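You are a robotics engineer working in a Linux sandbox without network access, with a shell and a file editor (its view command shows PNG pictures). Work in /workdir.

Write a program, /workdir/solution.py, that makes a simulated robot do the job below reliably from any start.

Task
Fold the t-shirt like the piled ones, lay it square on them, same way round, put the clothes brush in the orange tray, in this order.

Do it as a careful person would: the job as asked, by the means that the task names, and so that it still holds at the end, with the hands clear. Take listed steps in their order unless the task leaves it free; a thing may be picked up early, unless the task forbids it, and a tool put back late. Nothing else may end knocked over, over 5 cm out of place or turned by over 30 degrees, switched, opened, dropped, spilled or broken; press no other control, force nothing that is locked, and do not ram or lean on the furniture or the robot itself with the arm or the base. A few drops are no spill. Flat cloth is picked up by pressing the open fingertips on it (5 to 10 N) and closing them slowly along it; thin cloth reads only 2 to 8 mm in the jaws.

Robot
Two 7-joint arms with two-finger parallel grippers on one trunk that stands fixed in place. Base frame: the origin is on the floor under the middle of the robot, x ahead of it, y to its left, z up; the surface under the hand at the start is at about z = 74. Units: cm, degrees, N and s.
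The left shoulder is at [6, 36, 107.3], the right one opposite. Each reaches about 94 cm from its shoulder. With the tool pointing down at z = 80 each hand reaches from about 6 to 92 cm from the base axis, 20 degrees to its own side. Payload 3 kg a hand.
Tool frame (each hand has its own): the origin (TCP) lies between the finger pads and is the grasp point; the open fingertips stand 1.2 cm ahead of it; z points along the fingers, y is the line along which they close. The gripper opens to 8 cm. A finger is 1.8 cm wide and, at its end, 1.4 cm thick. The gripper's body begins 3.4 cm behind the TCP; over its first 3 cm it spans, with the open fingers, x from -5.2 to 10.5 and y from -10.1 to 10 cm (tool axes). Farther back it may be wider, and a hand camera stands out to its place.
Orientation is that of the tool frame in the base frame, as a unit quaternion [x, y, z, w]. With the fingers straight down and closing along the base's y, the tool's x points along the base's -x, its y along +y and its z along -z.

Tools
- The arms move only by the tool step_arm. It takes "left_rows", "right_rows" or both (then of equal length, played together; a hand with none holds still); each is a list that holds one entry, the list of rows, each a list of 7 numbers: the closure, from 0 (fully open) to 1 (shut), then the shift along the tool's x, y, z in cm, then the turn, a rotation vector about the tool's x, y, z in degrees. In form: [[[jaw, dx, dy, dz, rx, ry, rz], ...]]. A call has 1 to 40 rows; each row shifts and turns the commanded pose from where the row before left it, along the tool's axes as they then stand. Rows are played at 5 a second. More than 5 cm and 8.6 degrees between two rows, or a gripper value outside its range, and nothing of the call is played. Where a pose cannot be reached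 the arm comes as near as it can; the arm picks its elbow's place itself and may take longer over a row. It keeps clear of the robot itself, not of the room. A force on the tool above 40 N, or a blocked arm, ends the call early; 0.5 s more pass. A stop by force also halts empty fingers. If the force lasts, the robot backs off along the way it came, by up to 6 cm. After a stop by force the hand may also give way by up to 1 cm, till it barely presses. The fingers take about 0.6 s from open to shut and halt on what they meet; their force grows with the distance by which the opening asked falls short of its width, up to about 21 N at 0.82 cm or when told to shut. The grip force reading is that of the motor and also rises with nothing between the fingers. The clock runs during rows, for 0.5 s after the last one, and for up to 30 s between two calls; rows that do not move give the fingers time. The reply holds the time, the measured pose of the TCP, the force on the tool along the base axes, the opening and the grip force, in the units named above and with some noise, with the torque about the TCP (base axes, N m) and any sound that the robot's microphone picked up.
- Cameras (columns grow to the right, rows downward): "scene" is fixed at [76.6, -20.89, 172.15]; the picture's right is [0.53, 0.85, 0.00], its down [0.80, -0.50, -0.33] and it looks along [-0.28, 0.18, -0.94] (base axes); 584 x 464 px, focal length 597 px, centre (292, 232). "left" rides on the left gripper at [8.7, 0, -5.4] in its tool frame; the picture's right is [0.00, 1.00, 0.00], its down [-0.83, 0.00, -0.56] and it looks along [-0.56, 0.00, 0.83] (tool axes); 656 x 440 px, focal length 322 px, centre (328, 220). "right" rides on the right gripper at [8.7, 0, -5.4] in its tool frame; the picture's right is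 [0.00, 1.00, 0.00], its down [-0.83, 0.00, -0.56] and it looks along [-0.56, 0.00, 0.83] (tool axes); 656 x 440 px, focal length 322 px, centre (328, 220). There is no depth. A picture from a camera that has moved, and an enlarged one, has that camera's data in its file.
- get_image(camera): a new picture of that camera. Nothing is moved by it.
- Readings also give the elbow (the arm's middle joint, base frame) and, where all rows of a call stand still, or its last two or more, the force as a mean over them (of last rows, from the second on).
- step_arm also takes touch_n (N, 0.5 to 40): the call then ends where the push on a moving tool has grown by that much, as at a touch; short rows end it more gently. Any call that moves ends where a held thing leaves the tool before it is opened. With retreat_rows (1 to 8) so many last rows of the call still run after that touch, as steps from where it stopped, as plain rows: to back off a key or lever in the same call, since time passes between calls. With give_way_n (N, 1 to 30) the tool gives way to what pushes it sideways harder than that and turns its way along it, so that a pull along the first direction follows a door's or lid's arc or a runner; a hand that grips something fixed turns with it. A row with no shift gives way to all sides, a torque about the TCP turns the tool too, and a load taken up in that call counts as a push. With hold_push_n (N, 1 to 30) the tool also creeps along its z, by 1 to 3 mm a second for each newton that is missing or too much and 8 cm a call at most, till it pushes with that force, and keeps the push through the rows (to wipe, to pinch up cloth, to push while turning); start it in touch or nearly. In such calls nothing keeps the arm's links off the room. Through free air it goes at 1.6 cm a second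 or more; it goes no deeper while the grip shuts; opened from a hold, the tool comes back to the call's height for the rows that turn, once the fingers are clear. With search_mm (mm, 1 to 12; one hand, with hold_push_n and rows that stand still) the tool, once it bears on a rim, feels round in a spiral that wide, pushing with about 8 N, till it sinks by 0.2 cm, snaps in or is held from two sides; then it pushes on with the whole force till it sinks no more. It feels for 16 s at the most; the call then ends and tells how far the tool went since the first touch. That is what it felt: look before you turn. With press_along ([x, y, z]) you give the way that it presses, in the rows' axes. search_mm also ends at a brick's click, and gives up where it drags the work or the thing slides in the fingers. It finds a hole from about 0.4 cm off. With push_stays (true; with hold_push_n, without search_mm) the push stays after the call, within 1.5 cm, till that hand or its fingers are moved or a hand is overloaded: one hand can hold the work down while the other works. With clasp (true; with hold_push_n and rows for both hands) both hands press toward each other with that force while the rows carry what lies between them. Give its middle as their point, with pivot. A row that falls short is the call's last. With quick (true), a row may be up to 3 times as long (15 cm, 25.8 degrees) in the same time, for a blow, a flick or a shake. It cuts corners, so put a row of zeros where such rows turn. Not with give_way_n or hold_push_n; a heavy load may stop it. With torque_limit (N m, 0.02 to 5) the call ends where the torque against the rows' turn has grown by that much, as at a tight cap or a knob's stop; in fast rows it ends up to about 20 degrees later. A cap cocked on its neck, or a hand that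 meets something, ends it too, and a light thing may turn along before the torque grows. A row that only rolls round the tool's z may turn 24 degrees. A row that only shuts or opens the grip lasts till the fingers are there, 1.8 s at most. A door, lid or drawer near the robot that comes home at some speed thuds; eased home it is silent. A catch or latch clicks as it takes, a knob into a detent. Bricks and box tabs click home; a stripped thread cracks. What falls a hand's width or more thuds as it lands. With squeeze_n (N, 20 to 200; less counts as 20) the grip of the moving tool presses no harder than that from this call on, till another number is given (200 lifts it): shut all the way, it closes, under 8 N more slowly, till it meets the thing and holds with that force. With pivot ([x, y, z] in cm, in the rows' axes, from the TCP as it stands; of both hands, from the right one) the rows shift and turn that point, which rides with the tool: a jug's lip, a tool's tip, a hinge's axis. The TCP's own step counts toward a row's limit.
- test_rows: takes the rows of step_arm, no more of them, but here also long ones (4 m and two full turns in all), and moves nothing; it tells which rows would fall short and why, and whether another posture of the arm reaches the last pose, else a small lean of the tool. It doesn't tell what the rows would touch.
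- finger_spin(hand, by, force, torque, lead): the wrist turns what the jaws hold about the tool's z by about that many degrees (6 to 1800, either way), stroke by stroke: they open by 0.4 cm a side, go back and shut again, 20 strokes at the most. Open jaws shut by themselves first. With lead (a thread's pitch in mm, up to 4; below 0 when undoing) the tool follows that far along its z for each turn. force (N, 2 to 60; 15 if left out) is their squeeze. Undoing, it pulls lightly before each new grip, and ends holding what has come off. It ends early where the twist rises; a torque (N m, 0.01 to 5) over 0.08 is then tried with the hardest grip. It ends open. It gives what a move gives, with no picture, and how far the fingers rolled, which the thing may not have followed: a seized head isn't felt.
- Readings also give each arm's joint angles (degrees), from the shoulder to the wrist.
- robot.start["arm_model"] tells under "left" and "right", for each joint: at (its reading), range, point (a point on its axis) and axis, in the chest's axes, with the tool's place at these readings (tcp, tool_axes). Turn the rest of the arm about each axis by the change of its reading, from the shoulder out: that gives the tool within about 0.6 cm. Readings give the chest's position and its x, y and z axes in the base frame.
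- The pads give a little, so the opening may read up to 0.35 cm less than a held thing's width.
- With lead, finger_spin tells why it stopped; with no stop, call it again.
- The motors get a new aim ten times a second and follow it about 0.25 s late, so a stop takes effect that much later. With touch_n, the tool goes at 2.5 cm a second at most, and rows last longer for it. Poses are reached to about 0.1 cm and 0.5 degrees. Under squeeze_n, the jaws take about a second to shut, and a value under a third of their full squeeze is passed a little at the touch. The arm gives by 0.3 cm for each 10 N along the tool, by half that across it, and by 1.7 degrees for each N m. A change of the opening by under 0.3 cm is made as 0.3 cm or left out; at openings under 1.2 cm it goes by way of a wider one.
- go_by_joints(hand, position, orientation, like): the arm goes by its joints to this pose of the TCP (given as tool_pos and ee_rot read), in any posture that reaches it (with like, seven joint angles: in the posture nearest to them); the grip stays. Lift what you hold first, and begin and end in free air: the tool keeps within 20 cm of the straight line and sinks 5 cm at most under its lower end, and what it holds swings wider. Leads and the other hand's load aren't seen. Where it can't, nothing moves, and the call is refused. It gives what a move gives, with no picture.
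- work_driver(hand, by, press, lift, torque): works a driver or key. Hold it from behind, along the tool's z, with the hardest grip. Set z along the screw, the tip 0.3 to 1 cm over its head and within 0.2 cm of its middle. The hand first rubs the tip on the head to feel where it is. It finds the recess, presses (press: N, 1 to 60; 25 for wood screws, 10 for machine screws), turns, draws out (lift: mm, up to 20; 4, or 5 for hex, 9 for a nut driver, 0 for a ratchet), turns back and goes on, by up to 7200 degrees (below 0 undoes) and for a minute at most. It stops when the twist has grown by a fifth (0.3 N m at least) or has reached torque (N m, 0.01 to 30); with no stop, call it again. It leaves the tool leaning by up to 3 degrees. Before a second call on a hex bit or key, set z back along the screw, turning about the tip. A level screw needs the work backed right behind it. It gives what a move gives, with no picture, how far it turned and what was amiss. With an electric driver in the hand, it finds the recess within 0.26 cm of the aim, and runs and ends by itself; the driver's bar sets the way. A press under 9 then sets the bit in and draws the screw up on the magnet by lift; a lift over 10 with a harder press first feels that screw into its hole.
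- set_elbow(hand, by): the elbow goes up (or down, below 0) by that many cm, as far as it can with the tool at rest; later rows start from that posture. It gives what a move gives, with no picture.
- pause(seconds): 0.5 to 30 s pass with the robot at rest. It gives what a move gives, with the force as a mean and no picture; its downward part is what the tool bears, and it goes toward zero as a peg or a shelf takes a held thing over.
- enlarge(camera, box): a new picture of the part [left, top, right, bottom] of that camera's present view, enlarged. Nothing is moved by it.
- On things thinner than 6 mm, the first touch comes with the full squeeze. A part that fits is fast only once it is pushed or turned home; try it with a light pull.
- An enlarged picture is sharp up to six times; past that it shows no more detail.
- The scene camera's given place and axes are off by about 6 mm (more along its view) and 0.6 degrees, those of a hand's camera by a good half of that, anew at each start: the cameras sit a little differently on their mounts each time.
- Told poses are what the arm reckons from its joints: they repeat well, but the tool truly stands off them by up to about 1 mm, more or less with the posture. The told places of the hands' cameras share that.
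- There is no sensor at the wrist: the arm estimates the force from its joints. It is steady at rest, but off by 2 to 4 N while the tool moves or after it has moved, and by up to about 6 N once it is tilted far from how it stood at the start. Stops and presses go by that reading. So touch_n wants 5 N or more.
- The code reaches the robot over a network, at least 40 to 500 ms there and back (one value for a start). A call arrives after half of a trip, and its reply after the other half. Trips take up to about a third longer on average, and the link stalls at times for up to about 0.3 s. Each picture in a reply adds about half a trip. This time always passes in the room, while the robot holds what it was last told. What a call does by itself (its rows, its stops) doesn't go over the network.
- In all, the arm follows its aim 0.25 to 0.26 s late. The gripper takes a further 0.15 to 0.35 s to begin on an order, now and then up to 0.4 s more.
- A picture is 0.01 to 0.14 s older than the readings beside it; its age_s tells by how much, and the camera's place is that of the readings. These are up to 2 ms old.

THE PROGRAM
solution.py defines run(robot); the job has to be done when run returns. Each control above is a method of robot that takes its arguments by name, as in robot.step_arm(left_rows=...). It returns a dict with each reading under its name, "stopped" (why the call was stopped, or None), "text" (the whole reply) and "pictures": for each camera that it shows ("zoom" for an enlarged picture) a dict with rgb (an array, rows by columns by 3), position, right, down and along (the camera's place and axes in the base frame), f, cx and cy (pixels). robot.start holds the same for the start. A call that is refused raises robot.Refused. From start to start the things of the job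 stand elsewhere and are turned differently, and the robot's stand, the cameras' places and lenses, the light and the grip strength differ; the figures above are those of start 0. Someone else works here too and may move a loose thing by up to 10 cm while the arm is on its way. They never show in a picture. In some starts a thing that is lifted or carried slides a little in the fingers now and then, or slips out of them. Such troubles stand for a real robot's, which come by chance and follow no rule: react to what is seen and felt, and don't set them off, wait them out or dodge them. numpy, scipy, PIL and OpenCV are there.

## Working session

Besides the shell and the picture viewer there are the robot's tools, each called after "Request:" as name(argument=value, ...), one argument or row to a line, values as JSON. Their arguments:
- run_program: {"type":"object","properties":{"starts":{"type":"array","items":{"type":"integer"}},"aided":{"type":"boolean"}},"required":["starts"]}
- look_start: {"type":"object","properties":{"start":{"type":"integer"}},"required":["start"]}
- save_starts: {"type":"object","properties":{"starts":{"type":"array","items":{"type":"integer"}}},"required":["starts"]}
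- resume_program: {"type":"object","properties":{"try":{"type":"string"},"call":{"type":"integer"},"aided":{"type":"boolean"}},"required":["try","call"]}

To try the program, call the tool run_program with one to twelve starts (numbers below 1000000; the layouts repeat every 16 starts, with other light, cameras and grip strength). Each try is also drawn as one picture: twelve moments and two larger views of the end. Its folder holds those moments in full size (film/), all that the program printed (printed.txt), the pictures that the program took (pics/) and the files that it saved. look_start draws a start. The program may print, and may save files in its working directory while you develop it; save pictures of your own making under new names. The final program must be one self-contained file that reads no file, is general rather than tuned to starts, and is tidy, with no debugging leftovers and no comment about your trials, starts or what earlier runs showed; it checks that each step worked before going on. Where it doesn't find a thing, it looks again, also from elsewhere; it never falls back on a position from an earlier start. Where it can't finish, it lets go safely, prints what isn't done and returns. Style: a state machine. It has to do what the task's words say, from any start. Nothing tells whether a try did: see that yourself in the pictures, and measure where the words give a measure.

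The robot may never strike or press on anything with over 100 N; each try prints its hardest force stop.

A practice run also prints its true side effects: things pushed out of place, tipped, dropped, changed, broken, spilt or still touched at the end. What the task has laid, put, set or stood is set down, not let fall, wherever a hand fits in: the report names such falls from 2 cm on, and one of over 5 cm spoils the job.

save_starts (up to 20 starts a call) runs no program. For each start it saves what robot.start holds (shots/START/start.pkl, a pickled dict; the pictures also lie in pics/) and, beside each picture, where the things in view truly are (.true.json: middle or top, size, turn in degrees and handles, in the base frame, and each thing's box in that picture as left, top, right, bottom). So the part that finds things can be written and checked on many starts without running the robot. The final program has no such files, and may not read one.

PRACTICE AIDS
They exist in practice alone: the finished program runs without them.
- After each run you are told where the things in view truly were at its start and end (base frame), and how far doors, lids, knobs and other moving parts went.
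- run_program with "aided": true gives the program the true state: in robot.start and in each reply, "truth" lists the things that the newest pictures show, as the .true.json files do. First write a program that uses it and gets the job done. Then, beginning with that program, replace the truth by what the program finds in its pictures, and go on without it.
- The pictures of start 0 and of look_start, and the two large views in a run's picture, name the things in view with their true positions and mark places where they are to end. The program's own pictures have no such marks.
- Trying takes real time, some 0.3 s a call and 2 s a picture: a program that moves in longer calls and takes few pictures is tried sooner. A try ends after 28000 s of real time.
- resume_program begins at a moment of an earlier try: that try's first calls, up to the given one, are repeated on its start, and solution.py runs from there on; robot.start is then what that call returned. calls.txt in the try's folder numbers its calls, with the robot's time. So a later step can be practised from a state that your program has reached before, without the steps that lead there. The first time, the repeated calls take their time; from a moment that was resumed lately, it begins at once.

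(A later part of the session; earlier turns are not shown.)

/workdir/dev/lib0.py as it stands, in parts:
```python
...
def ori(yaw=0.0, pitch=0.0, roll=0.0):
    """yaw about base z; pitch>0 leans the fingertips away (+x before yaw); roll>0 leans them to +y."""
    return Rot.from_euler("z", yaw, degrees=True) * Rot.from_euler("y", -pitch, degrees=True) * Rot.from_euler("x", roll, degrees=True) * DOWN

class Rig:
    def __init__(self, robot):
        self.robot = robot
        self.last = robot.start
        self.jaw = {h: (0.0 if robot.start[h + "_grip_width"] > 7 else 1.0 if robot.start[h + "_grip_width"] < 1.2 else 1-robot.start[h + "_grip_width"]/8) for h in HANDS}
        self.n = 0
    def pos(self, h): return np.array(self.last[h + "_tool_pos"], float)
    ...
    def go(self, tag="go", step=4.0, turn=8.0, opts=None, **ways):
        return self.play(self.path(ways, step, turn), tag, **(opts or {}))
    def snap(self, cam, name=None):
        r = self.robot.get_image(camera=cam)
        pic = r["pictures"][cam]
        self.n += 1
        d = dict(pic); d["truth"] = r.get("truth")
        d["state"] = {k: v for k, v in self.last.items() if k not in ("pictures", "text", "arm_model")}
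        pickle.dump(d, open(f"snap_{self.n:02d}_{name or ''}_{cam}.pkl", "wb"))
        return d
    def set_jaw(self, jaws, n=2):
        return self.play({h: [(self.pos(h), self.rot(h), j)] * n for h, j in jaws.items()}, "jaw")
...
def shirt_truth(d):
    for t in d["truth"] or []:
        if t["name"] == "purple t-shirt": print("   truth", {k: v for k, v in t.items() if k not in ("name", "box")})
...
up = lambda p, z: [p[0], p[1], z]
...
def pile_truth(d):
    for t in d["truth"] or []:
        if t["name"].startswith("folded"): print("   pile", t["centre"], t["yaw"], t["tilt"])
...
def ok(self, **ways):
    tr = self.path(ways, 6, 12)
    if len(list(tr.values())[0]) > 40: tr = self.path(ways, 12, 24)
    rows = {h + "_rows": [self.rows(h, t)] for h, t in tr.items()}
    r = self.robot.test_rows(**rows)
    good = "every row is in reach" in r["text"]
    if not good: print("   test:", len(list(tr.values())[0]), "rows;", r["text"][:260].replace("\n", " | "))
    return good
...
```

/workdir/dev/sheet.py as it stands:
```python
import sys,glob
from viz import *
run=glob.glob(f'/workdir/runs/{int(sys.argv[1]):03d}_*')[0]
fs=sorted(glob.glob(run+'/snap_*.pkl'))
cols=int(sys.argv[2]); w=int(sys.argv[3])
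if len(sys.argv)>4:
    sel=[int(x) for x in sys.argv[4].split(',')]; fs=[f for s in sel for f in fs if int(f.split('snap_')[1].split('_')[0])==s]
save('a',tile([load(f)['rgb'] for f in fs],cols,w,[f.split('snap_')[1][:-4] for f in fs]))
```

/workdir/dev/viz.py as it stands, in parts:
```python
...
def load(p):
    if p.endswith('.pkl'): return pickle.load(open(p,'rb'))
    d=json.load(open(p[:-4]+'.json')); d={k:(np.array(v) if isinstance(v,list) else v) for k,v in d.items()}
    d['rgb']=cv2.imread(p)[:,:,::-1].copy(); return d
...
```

```bash
cd /workdir; python - <<'EOF'
import pickle,pprint
s=pickle.load(open('shots/9/start.pkl','rb'))
pprint.pprint(s['arm_model'],width=200,compact=True)
print([k for k in s])
EOF
which gcc cc g++ clang; python -c "import numba" ; python -V
```

```text
{'left': {'at': [13.87, -12.52, 5.81, 134.01, 1.46, 58.47, 18.75],
          'axis': [[0.0, 0.0, -1.0], [0.2398, 0.9708, 0.0], [0.2105, -0.052, -0.9762], [0.3345, 0.9422, 0.0219], [-0.8069, 0.2743, 0.5231], [0.322, 0.9467, 0.0003], [0.0, -0.0003, 1.0]],
          'point': [[6.0, 36.0, 0.0], [6.0, 36.0, 0.0], [-0.65, 37.64, 30.85], [6.93, 34.91, 32.63], [41.93, 22.79, 19.57], [41.93, 22.79, 19.57], [50.26, 19.96, 8.87]],
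          'range': [[-164.0, 164.0], [-99.0, 99.0], [-164.0, 164.0], [6.0, 174.0], [-164.0, 164.0], [-33.0, 179.0], [-209.0, 119.0]],
          'slides': [False, False, False, False, False, False, False],
          'tcp': [50.26, 19.96, -1.13],
          'tool_axes': [[-1.0, 0.0006, 0.0], [0.0006, 1.0, 0.0003], [0.0, 0.0003, -1.0]]},
 'right': {'at': [11.62, -6.13, 5.5, 130.17, 0.71, 56.0, 16.69],
           'axis': [[0.0, 0.0, 1.0], [-0.2014, 0.9795, 0.0], [-0.1046, -0.0215, 0.9943], [-0.2938, 0.9558, -0.0102], [0.7936, 0.2379, -0.5601], [-0.2872, 0.9579, 0.0], [-0.001, -0.0003, -1.0]],
           'point': [[6.0, -36.0, 0.0], [6.0, -36.0, 0.0], [2.69, -36.68, 31.42], [10.53, -34.26, 32.3], [45.4, -23.7, 17.62], [45.4, -23.7, 17.62], [53.82, -21.18, 6.92]],
           'range': [[-164.0, 164.0], [-99.0, 99.0], [-164.0, 164.0], [6.0, 174.0], [-164.0, 164.0], [-33.0, 179.0], [-209.0, 119.0]],
           'slides': [False, False, False, False, False, False, False],
           'tcp': [53.81, -21.18, -3.08],
           'tool_axes': [[-1.0, 0.0, 0.001], [0.0, 1.0, -0.0003], [-0.001, -0.0003, -1.0]]}}
['stopped', 'text', 'time_s', 'left_tool_pos', 'left_ee_rot', 'left_force', 'left_moment', 'left_grip_width', 'left_grasp_force', 'left_joint angles', 'left_elbow', 'right_tool_pos', 'right_ee_rot', 'right_force', 'right_moment', 'right_grip_width', 'right_grasp_force', 'right_joint angles', 'right_elbow', 'chest position', 'chest axes', 'pictures', 'arm_model']
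Python 3.13.15which: no gcc in (/usr/local/sbin:/usr/local/bin:/usr/sbin:/usr/bin:/sbin:/bin)
which: no cc in (/usr/local/sbin:/usr/local/bin:/usr/sbin:/usr/bin:/sbin:/bin)
which: no g++ in (/usr/local/sbin:/usr/local/bin:/usr/sbin:/usr/bin:/sbin:/bin)
which: no clang in (/usr/local/sbin:/usr/local/bin:/usr/sbin:/usr/bin:/sbin:/bin)
Traceback (most recent call last):
  File "<string>", line 1, in <module>
    import numba
ModuleNotFoundError: No module named 'numba'
```

```bash
cd /workdir; cat > dev/e20.py <<'EOF'
def run(robot):
    g = Rig(robot)
    g.go(step=5, turn=8.5, right=[([46, -72, 120], ori(0, -12))])
    pile_truth(g.snap("right"))
EOF
cat dev/lib0.py dev/e20.py > solution.py
```

```text
(no output)
```

Request:
run_program(
  starts=[0,2,5,6,7,10,11,12,14],
  aided=true,
)

```text
start 0: the program ran to its end; ended at 2 s after 2 calls; force stops 0; side effects: none; picture: runs/026_start0/film.png
truly, at the start (base frame, cm): purple t-shirt middle [63.6, -33.6, 75.1], its own corners (two of the hem, then the upper outer ends) [[61.9, -19.8, 77.4], [93.6, -29.3, 74.2], [54.4, -3.1, 74.1], [64.2, -67.0, 74.1]], the middle of its top edge [42.0, -39.3, 74.2], 53% lying open; clothes brush middle [58.6, 3.2, 75.8], turned 172.0 degrees; crew tray top [77.0, 10.0, 74.4], turned -90.0 degrees; orange tray middle [77.0, 10.0, 75.7], turned -90.0 degrees
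truly, at the end (base frame, cm): purple t-shirt middle [63.6, -33.6, 75.1], its own corners (two of the hem, then the upper outer ends) [[61.9, -19.8, 77.4], [93.6, -29.3, 74.2], [54.4, -3.1, 74.1], [64.2, -67.0, 74.1]], the middle of its top edge [42.0, -39.3, 74.2], 53% lying open; clothes brush middle [58.6, 3.2, 75.8], turned 172.0 degrees; crew tray top [77.0, 10.0, 74.4], turned -90.0 degrees; orange tray middle [77.0, 10.0, 75.7], turned -90.0 degrees; folded purple t-shirt middle [56.3, -85.7, 78.9], turned -82.0 degrees
(2s) [go] t=2.2 stop=None l:[47.88,7.73,104.79] Fz=0.1 w=7.99 j=[29,-6,5,129,0,57,34] r:[45.95,-71.97,120.01] Fz=0.2 w=7.99 j=[-23,2,-16,96,-7,92,-39]
   pile [56.3, -85.7, 78.9] -82.0 0

start 2: the program ran to its end; ended at 4 s after 2 calls; force stops 0; side effects: none; picture: runs/026_start2/film.png
truly, at the start (base frame, cm): purple t-shirt middle [61.8, -19.4, 75.1], its own corners (two of the hem, then the upper outer ends) [[60.0, -5.6, 77.4], [91.7, -15.1, 74.2], [52.6, 11.1, 74.1], [62.4, -52.8, 74.1]], the middle of its top edge [40.2, -25.2, 74.2], 53% lying open; clothes brush middle [63.0, 28.0, 75.8], turned -25.0 degrees; crew tray top [77.0, 25.0, 74.4], turned -90.0 degrees
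truly, at the end (base frame, cm): purple t-shirt middle [61.8, -19.4, 75.1], its own corners (two of the hem, then the upper outer ends) [[60.0, -5.6, 77.4], [91.7, -15.1, 74.2], [52.6, 11.1, 74.1], [62.4, -52.8, 74.1]], the middle of its top edge [40.2, -25.2, 74.2], 53% lying open; clothes brush middle [63.0, 28.0, 75.8], turned -25.0 degrees; crew tray top [77.0, 25.0, 74.4], turned -90.0 degrees; folded purple t-shirt middle [58.9, -72.9, 78.9], turned -88.0 degrees; folded purple t-shirt middle [58.9, -72.3, 76.9], turned -87.0 degrees
(3s) [go] t=3.6 stop=None l:[44.39,25.93,106.73] Fz=-0.4 w=7.99 j=[6,-26,8,146,4,61,11] r:[46.07,-71.92,119.97] Fz=-0.2 w=7.99 j=[-14,2,-25,96,-7,92,-39]
   pile [58.9, -72.9, 78.9] -88.0 0
   pile [58.9, -72.3, 76.9] -87.0 0

start 5: the program ran to its end; ended at 4 s after 2 calls; force stops 0; side effects: none; picture: runs/026_start5/film.png
truly, at the start (base frame, cm): purple t-shirt middle [51.8, -19.4, 75.1], its own corners (two of the hem, then the upper outer ends) [[50.1, -5.6, 77.4], [81.7, -15.1, 74.2], [42.6, 11.1, 74.1], [52.4, -52.8, 74.1]], the middle of its top edge [30.2, -25.2, 74.2], 53% lying open; clothes brush middle [55.6, 33.0, 75.8], turned 79.0 degrees; crew tray top [67.0, 25.0, 74.4], turned -90.0 degrees; orange tray middle [67.0, 25.0, 75.7], turned -90.0 degrees
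truly, at the end (base frame, cm): purple t-shirt middle [51.8, -19.4, 75.1], its own corners (two of the hem, then the upper outer ends) [[50.1, -5.6, 77.4], [81.7, -15.1, 74.2], [42.6, 11.1, 74.1], [52.4, -52.8, 74.1]], the middle of its top edge [30.2, -25.2, 74.2], 53% lying open; clothes brush middle [55.6, 33.0, 75.8], turned 79.0 degrees; crew tray top [67.0, 25.0, 74.4], turned -90.0 degrees; orange tray middle [67.0, 25.0, 75.7], turned -90.0 degrees; folded purple t-shirt middle [45.6, -70.1, 78.9], turned -94.0 degrees; folded purple t-shirt middle [45.7, -69.5, 76.9], turned -93.0 degrees
(3s) [go] t=3.4 stop=None l:[59.97,25.88,107.31] Fz=0.6 w=7.99 j=[8,0,3,118,0,62,11] r:[45.95,-71.99,119.93] Fz=1.3 w=7.99 j=[-14,2,-26,96,-7,92,-39]
   pile [45.6, -70.1, 78.9] -94.0 0
   pile [45.7, -69.5, 76.9] -93.0 0

start 6: the program ran to its end; ended at 3 s after 2 calls; force stops 0; side effects: none; picture: runs/026_start6/film.png
truly, at the start (base frame, cm): purple t-shirt middle [56.8, -29.4, 75.1], its own corners (two of the hem, then the upper outer ends) [[55.0, -15.6, 77.4], [86.7, -25.1, 74.2], [47.6, 1.1, 74.1], [57.4, -62.8, 74.1]], the middle of its top edge [35.2, -35.2, 74.2], 53% lying open; clothes brush middle [46.6, 9.2, 75.8], turned -176.0 degrees; crew tray top [72.0, 15.0, 74.4], turned -90.0 degrees; orange tray middle [72.0, 15.0, 75.7], turned -90.0 degrees
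truly, at the end (base frame, cm): purple t-shirt middle [56.8, -29.4, 75.1], its own corners (two of the hem, then the upper outer ends) [[55.0, -15.6, 77.4], [86.7, -25.1, 74.2], [47.6, 1.1, 74.1], [57.4, -62.8, 74.1]], the middle of its top edge [35.2, -35.2, 74.2], 53% lying open; clothes brush middle [46.6, 9.2, 75.8], turned -176.0 degrees; crew tray top [72.0, 15.0, 74.4], turned -90.0 degrees; orange tray middle [72.0, 15.0, 75.7], turned -90.0 degrees; folded purple t-shirt middle [56.7, -78.1, 78.9], turned -89.0 degrees; folded purple t-shirt middle [56.8, -77.6, 76.9], turned -87.0 degrees
(3s) [go] t=2.6 stop=None l:[55.54,16.25,98.53] Fz=-0.3 w=7.99 j=[14,4,8,128,-1,49,22] r:[46.07,-72.02,119.97] Fz=3.0 w=7.99 j=[-16,2,-24,96,-7,92,-39]
   pile [56.7, -78.1, 78.9] -89.0 0
   pile [56.8, -77.6, 76.9] -87.0 0

start 7: the program ran to its end; ended at 3 s after 2 calls; force stops 0; side effects: none; picture: runs/026_start7/film.png
truly, at the start (base frame, cm): purple t-shirt middle [61.8, -24.4, 75.1], its own corners (two of the hem, then the upper outer ends) [[60.1, -10.6, 77.4], [91.7, -20.1, 74.2], [52.6, 6.1, 74.1], [62.4, -57.8, 74.1]], the middle of its top edge [40.2, -30.2, 74.2], 53% lying open; clothes brush middle [60.7, 17.6, 75.8], turned -176.0 degrees; crew tray top [77.0, 20.0, 74.4], turned -90.0 degrees; orange tray middle [77.0, 20.0, 75.7], turned -90.0 degrees
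truly, at the end (base frame, cm): purple t-shirt middle [61.8, -24.4, 75.1], its own corners (two of the hem, then the upper outer ends) [[60.1, -10.6, 77.4], [91.7, -20.1, 74.2], [52.6, 6.1, 74.1], [62.4, -57.8, 74.1]], the middle of its top edge [40.2, -30.2, 74.2], 53% lying open; clothes brush middle [60.7, 17.6, 75.8], turned -176.0 degrees; crew tray top [77.0, 20.0, 74.4], turned -90.0 degrees; orange tray middle [77.0, 20.0, 75.7], turned -90.0 degrees
(3s) [go] t=2.6 stop=None l:[61.4,21.65,104.58] Fz=-0.7 w=8.0 j=[9,6,6,116,-1,59,15] r:[45.99,-71.96,120.02] Fz=0.2 w=8.0 j=[-18,2,-22,96,-7,92,-40]

start 10: the program ran to its end; ended at 3 s after 2 calls; force stops 0; side effects: none; picture: runs/026_start10/film.png
truly, at the start (base frame, cm): purple t-shirt middle [51.8, -14.4, 75.1], its own corners (two of the hem, then the upper outer ends) [[50.1, -0.6, 77.4], [81.7, -10.1, 74.2], [42.6, 16.1, 74.1], [52.4, -47.8, 74.1]], the middle of its top edge [30.2, -20.2, 74.2], 53% lying open; clothes brush middle [53.4, 28.4, 75.8], turned 71.0 degrees; crew tray top [67.0, 30.0, 74.4], turned -90.0 degrees; orange tray middle [67.0, 30.0, 75.7], turned -90.0 degrees
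truly, at the end (base frame, cm): purple t-shirt middle [51.8, -14.4, 75.1], its own corners (two of the hem, then the upper outer ends) [[50.1, -0.6, 77.4], [81.7, -10.1, 74.2], [42.6, 16.1, 74.1], [52.4, -47.8, 74.1]], the middle of its top edge [30.2, -20.2, 74.2], 53% lying open; clothes brush middle [53.4, 28.4, 75.8], turned 71.0 degrees; crew tray top [67.0, 30.0, 74.4], turned -90.0 degrees; orange tray middle [67.0, 30.0, 75.7], turned -90.0 degrees; folded purple t-shirt middle [53.1, -66.2, 78.9], turned -93.0 degrees; folded purple t-shirt middle [53.2, -65.7, 76.9], turned -92.0 degrees
(3s) [go] t=3.0 stop=None l:[49.59,35.36,103.99] Fz=0.0 w=8.0 j=[1,-17,0,142,0,55,1] r:[46.02,-71.99,120.03] Fz=0.3 w=8.0 j=[-14,2,-26,96,-6,92,-40]
   pile [53.1, -66.2, 78.9] -93.0 0

start 11: the program ran to its end; ended at 4 s after 2 calls; force stops 0; side effects: none; picture: runs/026_start11/film.png
truly, at the start (base frame, cm): purple t-shirt middle [46.8, -24.4, 75.1], its own corners (two of the hem, then the upper outer ends) [[45.0, -10.6, 77.4], [76.7, -20.1, 74.2], [37.6, 6.1, 74.1], [47.4, -57.8, 74.1]], the middle of its top edge [25.2, -30.2, 74.2], 53% lying open; clothes brush middle [38.0, 24.7, 75.8], turned 9.0 degrees; crew tray top [62.0, 20.0, 74.4], turned -90.0 degrees; orange tray middle [62.0, 20.0, 75.7], turned -90.0 degrees
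truly, at the end (base frame, cm): purple t-shirt middle [46.8, -24.4, 75.1], its own corners (two of the hem, then the upper outer ends) [[45.0, -10.6, 77.4], [76.7, -20.1, 74.2], [37.6, 6.1, 74.1], [47.4, -57.8, 74.1]], the middle of its top edge [25.2, -30.2, 74.2], 53% lying open; clothes brush middle [38.0, 24.7, 75.8], turned 9.0 degrees; crew tray top [62.0, 20.0, 74.4], turned -90.0 degrees; orange tray middle [62.0, 20.0, 75.7], turned -90.0 degrees; folded purple t-shirt middle [51.5, -77.7, 78.9], turned -93.0 degrees; folded purple t-shirt middle [51.7, -77.1, 76.9], turned -92.0 degrees
(3s) [go] t=3.6 stop=None l:[60.85,26.24,98.97] Fz=-0.1 w=8.0 j=[6,7,4,122,-1,51,10] r:[46.06,-71.96,120.0] Fz=0.2 w=8.0 j=[-16,2,-23,96,-7,92,-39]
   pile [51.5, -77.7, 78.9] -93.0 0
   pile [51.7, -77.1, 76.9] -92.0 0

start 12: the program ran to its end; ended at 3 s after 2 calls; force stops 0; side effects: none; picture: runs/026_start12/film.png
truly, at the start (base frame, cm): purple t-shirt middle [51.8, -34.4, 75.1], its own corners (two of the hem, then the upper outer ends) [[50.1, -20.6, 77.4], [81.7, -30.1, 74.2], [42.6, -3.9, 74.1], [52.4, -67.8, 74.1]], the middle of its top edge [30.2, -40.2, 74.2], 53% lying open; clothes brush middle [38.6, 11.5, 75.8], turned -23.0 degrees; crew tray top [67.0, 10.0, 74.4], turned -90.0 degrees; orange tray middle [67.0, 10.0, 75.7], turned -90.0 degrees
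truly, at the end (base frame, cm): purple t-shirt middle [51.8, -34.4, 75.1], its own corners (two of the hem, then the upper outer ends) [[50.1, -20.6, 77.4], [81.7, -30.1, 74.2], [42.6, -3.9, 74.1], [52.4, -67.8, 74.1]], the middle of its top edge [30.2, -40.2, 74.2], 53% lying open; clothes brush middle [38.6, 11.5, 75.8], turned -23.0 degrees; crew tray top [67.0, 10.0, 74.4], turned -90.0 degrees; orange tray middle [67.0, 10.0, 75.7], turned -90.0 degrees; folded purple t-shirt middle [47.3, -87.0, 78.9], turned -90.0 degrees
(3s) [go] t=3.0 stop=None l:[54.77,9.89,103.65] Fz=-0.3 w=8.0 j=[21,3,7,120,0,57,28] r:[45.93,-72.1,119.97] Fz=0.7 w=8.0 j=[-14,2,-26,96,-7,91,-39]
   pile [47.3, -87.0, 78.9] -90.0 0

start 14: the program ran to its end; ended at 3 s after 2 calls; force stops 0; side effects: none; picture: runs/026_start14/film.png
truly, at the start (base frame, cm): purple t-shirt middle [61.8, -24.4, 75.1], its own corners (two of the hem, then the upper outer ends) [[60.0, -10.6, 77.4], [91.7, -20.1, 74.2], [52.6, 6.1, 74.1], [62.4, -57.8, 74.1]], the middle of its top edge [40.2, -30.2, 74.2], 53% lying open; clothes brush middle [47.9, 17.1, 75.8], turned -75.0 degrees; crew tray top [77.0, 20.0, 74.4], turned -90.0 degrees; orange tray middle [77.0, 20.0, 75.7], turned -90.0 degrees
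truly, at the end (base frame, cm): purple t-shirt middle [61.8, -24.4, 75.1], its own corners (two of the hem, then the upper outer ends) [[60.0, -10.6, 77.4], [91.7, -20.1, 74.2], [52.6, 6.1, 74.1], [62.4, -57.8, 74.1]], the middle of its top edge [40.2, -30.2, 74.2], 53% lying open; clothes brush middle [47.9, 17.1, 75.8], turned -75.0 degrees; crew tray top [77.0, 20.0, 74.4], turned -90.0 degrees; orange tray middle [77.0, 20.0, 75.7], turned -90.0 degrees; folded purple t-shirt middle [57.3, -74.9, 78.9], turned -95.0 degrees; folded purple t-shirt middle [57.4, -74.3, 76.9], turned -94.0 degrees
(3s) [go] t=2.8 stop=None l:[51.37,18.36,107.2] Fz=-0.2 w=8.0 j=[16,-10,5,130,1,60,20] r:[45.96,-72.04,120.02] Fz=1.0 w=8.0 j=[-14,2,-25,96,-7,92,-40]
   pile [57.3, -74.9, 78.9] -95.0 0
   pile [57.4, -74.3, 76.9] -94.0 0
```

```bash
cd /workdir; cat > dev/e21.py <<'EOF'
def run(robot):
    g = Rig(robot)
    g.go(step=5, turn=8.5, right=[([45, -38, 96], ori(0))], left=[([45, 25, 100], ori(0))])
    for y in (-34, -44):
        for yaw, pitch, roll in ((4, 0, 0), (4, -10, 0), (4, -20, 0), (94, 0, 0), (184, 0, 0), (184, 15, 0)):
            P = [29.4, y, 75.5]
            print(y, yaw, pitch, g.ok(right=[([40, y, 90], ori(yaw, pitch, roll)), (up(P, 84), None), (P, None)]))
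    g.go(step=5, turn=8.5, right=[([40, -36, 90], ori(4, -10)), ([29.4, -36, 86], None), ([29.4, -36, 81], None)])
    g.snap("scene")
    g.go(step=5, turn=8.5, right=[([45, -50, 106], ori(90))])
    for x in (33, 30, 27, 24):
        print("rev", x, g.ok(right=[([x, -48, 105], ori(90))], left=[([x, 13, 105], ori(0))]))
EOF
cat dev/lib0.py dev/e21.py > solution.py
```

```text
(no output)
```

Request:
run_program(
  starts=[13],
)

```text
start 13: the program ran to its end; ended at 16 s after 20 calls; force stops 0; side effects: none; picture: runs/027_start13/film.png
truly, at the start (base frame, cm): purple t-shirt middle [46.8, -14.4, 75.1], its own corners (two of the hem, then the upper outer ends) [[45.1, -0.6, 77.4], [76.7, -10.1, 74.2], [37.6, 16.1, 74.1], [47.4, -47.8, 74.1]], the middle of its top edge [25.2, -20.2, 74.2], 53% lying open; clothes brush middle [28.9, 25.3, 75.8], turned -168.0 degrees; crew tray top [62.0, 30.0, 74.4], turned -90.0 degrees; orange tray middle [62.0, 30.0, 75.7], turned -90.0 degrees
truly, at the end (base frame, cm): purple t-shirt middle [46.8, -14.4, 75.1], its own corners (two of the hem, then the upper outer ends) [[45.1, -0.6, 77.4], [76.7, -10.1, 74.2], [37.6, 16.1, 74.1], [47.4, -47.8, 74.1]], the middle of its top edge [25.2, -20.2, 74.2], 53% lying open; clothes brush middle [28.9, 25.3, 75.8], turned -168.0 degrees; crew tray top [62.0, 30.0, 74.4], turned -90.0 degrees; orange tray middle [62.0, 30.0, 75.7], turned -90.0 degrees; folded purple t-shirt middle [42.8, -68.1, 78.9], turned -105.0 degrees; folded purple t-shirt middle [43.1, -67.5, 76.9], turned -104.0 degrees
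(2s) [go] t=1.9 stop=None l:[44.93,25.05,99.97] Fz=0.2 w=8.02 j=[4,-20,11,151,5,49,12] r:[44.97,-37.94,96.01] Fz=1.4 w=8.02 j=[7,-18,-11,156,-5,42,0]
   test: 7 rows; right hand would fall short: row 5 (row 5: joint 4 at its end (1 is at the shoulder); short by 2.8 cm and 0.0 degrees; another posture of the arm reaches the last pose)
-34 4 0 False
-34 4 -10 True
-34 4 -20 True
   test: 13 rows; right hand would fall short: row 11, 12 (row 11: joint 4 at its end (1 is at the shoulder); short by 2.8 cm and 0.0 degrees; another posture of the arm reaches the last pose)
-34 94 0 False
   test: 20 rows; right hand would fall short: row 15, 16, 17, 18, 19, 20 (row 15: joint 2, 7 at its end (1 is at the shoulder); short by 0.4 cm and 7.0 degrees; another posture of the arm reaches the last pose)
-34 184 0 False
   test: 20 rows; right hand would fall short: row 15, 16, 17, 18, 19, 20 (row 15: joint 2, 7 at its end (1 is at the shoulder); short by 0.3 cm and 5.0 degrees; another posture of the arm reaches the last pose)
-34 184 15 False
   test: 7 rows; right hand would fall short: row 5 (row 5: joint 4 at its end (1 is at the shoulder); short by 1.1 cm and 0.0 degrees; another posture of the arm reaches the last pose)
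-44 4 0 False
-44 4 -10 True
-44 4 -20 True
   test: 13 rows; right hand would fall short: row 11 (row 11: joint 4 at its end (1 is at the shoulder); short by 1.1 cm and 0.0 degrees; another posture of the arm reaches the last pose)
-44 94 0 False
   test: 20 rows; right hand would fall short: row 18 (row 18: joint 4 at its end (1 is at the shoulder); short by 1.1 cm and 0.0 degrees; another posture of the arm reaches the last pose)
-44 184 0 False
-44 184 15 True
(20s) [go] t=10.7 stop=None l:[44.93,25.05,100.0] Fz=-0.5 w=8.02 j=[4,-20,11,150,5,49,12] r:[29.49,-35.99,81.03] Fz=-0.7 w=8.02 j=[-66,-47,95,171,76,53,-51]
(24s) [go] t=14.9 stop=None l:[44.96,25.05,100.0] Fz=-1.0 w=8.02 j=[4,-20,11,150,5,49,12] r:[44.98,-50.1,106.01] Fz=-0.7 w=8.02 j=[-75,-36,50,142,30,66,-134]
rev 33 True
rev 30 True
rev 27 True
rev 24 True
```

```bash
cd /workdir; cat runs/027_start13/printed.txt | cut -c1-330
```

```text
(2s) [go] t=1.9 stop=None l:[44.93,25.05,99.97] Fz=0.2 w=8.02 j=[4,-20,11,151,5,49,12] r:[44.97,-37.94,96.01] Fz=1.4 w=8.02 j=[7,-18,-11,156,-5,42,0]
   test: 7 rows; right hand would fall short: row 5 (row 5: joint 4 at its end (1 is at the shoulder); short by 2.8 cm and 0.0 degrees; another posture of the arm reaches the last pose)
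-34 4 0 False
-34 4 -10 True
-34 4 -20 True
   test: 13 rows; right hand would fall short: row 11, 12 (row 11: joint 4 at its end (1 is at the shoulder); short by 2.8 cm and 0.0 degrees; another posture of the arm reaches the last pose)
-34 94 0 False
   test: 20 rows; right hand would fall short: row 15, 16, 17, 18, 19, 20 (row 15: joint 2, 7 at its end (1 is at the shoulder); short by 0.4 cm and 7.0 degrees; another posture of the arm reaches the last pose)
-34 184 0 False
   test: 20 rows; right hand would fall short: row 15, 16, 17, 18, 19, 20 (row 15: joint 2, 7 at its end (1 is at the shoulder); short by 0.3 cm and 5.0 degrees; another posture of the arm reaches the last pose)
-34 184 15 False
   test: 7 rows; right hand would fall short: row 5 (row 5: joint 4 at its end (1 is at the shoulder); short by 1.1 cm and 0.0 degrees; another posture of the arm reaches the last pose)
-44 4 0 False
-44 4 -10 True
-44 4 -20 True
   test: 13 rows; right hand would fall short: row 11 (row 11: joint 4 at its end (1 is at the shoulder); short by 1.1 cm and 0.0 degrees; another posture of the arm reaches the last pose)
-44 94 0 False
   test: 20 rows; right hand would fall short: row 18 (row 18: joint 4 at its end (1 is at the shoulder); short by 1.1 cm and 0.0 degrees; another posture of the arm reaches the last pose)
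-44 184 0 False
-44 184 15 True
(20s) [go] t=10.7 stop=None l:[44.93,25.05,100.0] Fz=-0.5 w=8.02 j=[4,-20,11,150,5,49,12] r:[29.49,-35.99,81.03] Fz=-0.7 w=8.02 j=[-66,-47,95,171,76,53,-51]
(24s) [go] t=14.9 stop=None l:[44.96,25.05,100.0] Fz=-1.0 w=8.02 j=[4,-20,11,150,5,49,12] r:[44.98,-50.1,106.01] Fz=-0.7 w=8.02 j=[-75,-36,50,142,30,66,-134]
rev 33 True
rev 30 True
rev 27 True
rev 24 True
```

```bash
cd /workdir; tail -11 runs/024_start9/calls.txt; cat > dev/e22.py <<'EOF'
def run(robot):
    g = Rig(robot)
    def pair(pts):
        return dict(left=[([x, -19.3 + w, z], ori(0, p)) for x, z, p, w in pts], right=[([x, -19.3 - w, z], ori(0, p)) for x, z, p, w in pts])
    g.go(step=2.5, **pair([(47, 100, 25, 16.6), (46, 94, 30, 16.6), (50, 86, 25, 16.6), (56, 81, 20, 16.6), (62, 80, 15, 16.6), (60, 77.3, 0, 16.3)]))
    g.snap("scene")
    g.set_jaw({"left": 0.0, "right": 0.0}, 1)
    g.snap("left"); g.snap("right")
    g.go(step=5, turn=8.5, left=[(up(g.pos("left"), 88), None), ([45, 30, 110], ori(0, -10))], right=[(up(g.pos("right"), 88), None), ([52, -20, 115], ori(0, -20))])
    shirt_truth(g.snap("right")); g.snap("scene")
EOF
sed -i 's/robot.start\[h + "_grip_width"\] < 1.2/robot.start[h + "_grip_width"] < 1.6/' dev/lib0.py
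cat dev/lib0.py dev/e22.py > solution.py
```

```text
33 102.1 s step_arm
34 102.4 s get_image
35 102.9 s get_image
36 107.4 s step_arm
37 107.7 s get_image
38 108.2 s get_image
39 111.4 s step_arm
40 113.3 s pause
41 113.7 s get_image
42 114.2 s get_image
43 114.6 s get_image
```

Request:
resume_program(
  try="024_start9",
  call=39,
  aided=true,
)

```text
start 9: the program ran to its end; ended at 126 s after 8 calls; force stops 0; side effects: none; picture: runs/028_start9/film.png
truly, at the start (base frame, cm): purple t-shirt middle [56.8, -19.4, 75.1], its own corners (two of the hem, then the upper outer ends) [[55.0, -5.6, 77.4], [86.7, -15.1, 74.2], [47.6, 11.1, 74.1], [57.4, -52.8, 74.1]], the middle of its top edge [35.2, -25.2, 74.2], 53% lying open; clothes brush middle [55.2, 24.8, 75.8], turned 75.0 degrees; crew tray top [72.0, 25.0, 74.4], turned -90.0 degrees; orange tray middle [72.0, 25.0, 75.7], turned -90.0 degrees
truly, at the end (base frame, cm): purple t-shirt middle [56.3, -19.3, 75.5], its own corners (two of the hem, then the upper outer ends) [[62.3, 0.2, 74.2], [66.8, -35.5, 75.4], [62.6, -28.5, 74.9], [65.9, -7.9, 75.5]], the middle of its top edge [67.3, -22.4, 74.2], 31% lying open; clothes brush middle [55.2, 24.8, 75.8], turned 75.0 degrees; crew tray top [72.0, 25.0, 74.4], turned -90.0 degrees; orange tray middle [72.0, 25.0, 75.7], turned -90.0 degrees
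(183s) [go] t=116.5 stop=None l:[59.8,-2.6,77.36] Fz=0.8 w=1.01 j=[-1,56,42,96,-48,47,63] r:[59.93,-35.68,77.32] Fz=-0.3 w=1.03 j=[-35,36,32,125,-40,29,27]
(228s) [jaw] t=120.4 stop=None l:[59.49,-3.71,77.59] Fz=-0.2 w=8.01 j=[0,56,42,96,-48,46,62] r:[59.85,-34.67,77.3] Fz=0.3 w=8.01 j=[-35,37,32,125,-39,28,27]
(248s) [go] t=125.1 stop=None l:[45.5,32.21,109.47] Fz=-0.2 w=8.01 j=[-107,43,124,134,-30,85,34] r:[52.39,-20.55,114.52] Fz=-1.0 w=8.01 j=[-40,0,57,105,4,94,18]
   SHORT: ['stops so far: 1, the hardest at 40 N']
   truth {'centre': [56.3, -19.3, 75.5], 'corners': [[68.7, -38.3, 74.1], [67.4, 0.3, 74.2], [41.7, -5.2, 75.8], [40.7, -34.7, 76.1]], 'top_z': 80.6, 'own_corners': [[62.3, 0.2, 74.2], [66.8, -35.5, 75.4], [62.6, -28.5, 74.9], [65.9, -7.9, 75.5]], 'lies_open': 0.31, 'neck': [67.3, -22.4, 74.2]}
```

```bash
cd /workdir/dev; python sheet.py 28 3 620
```

```text
(no output)
```

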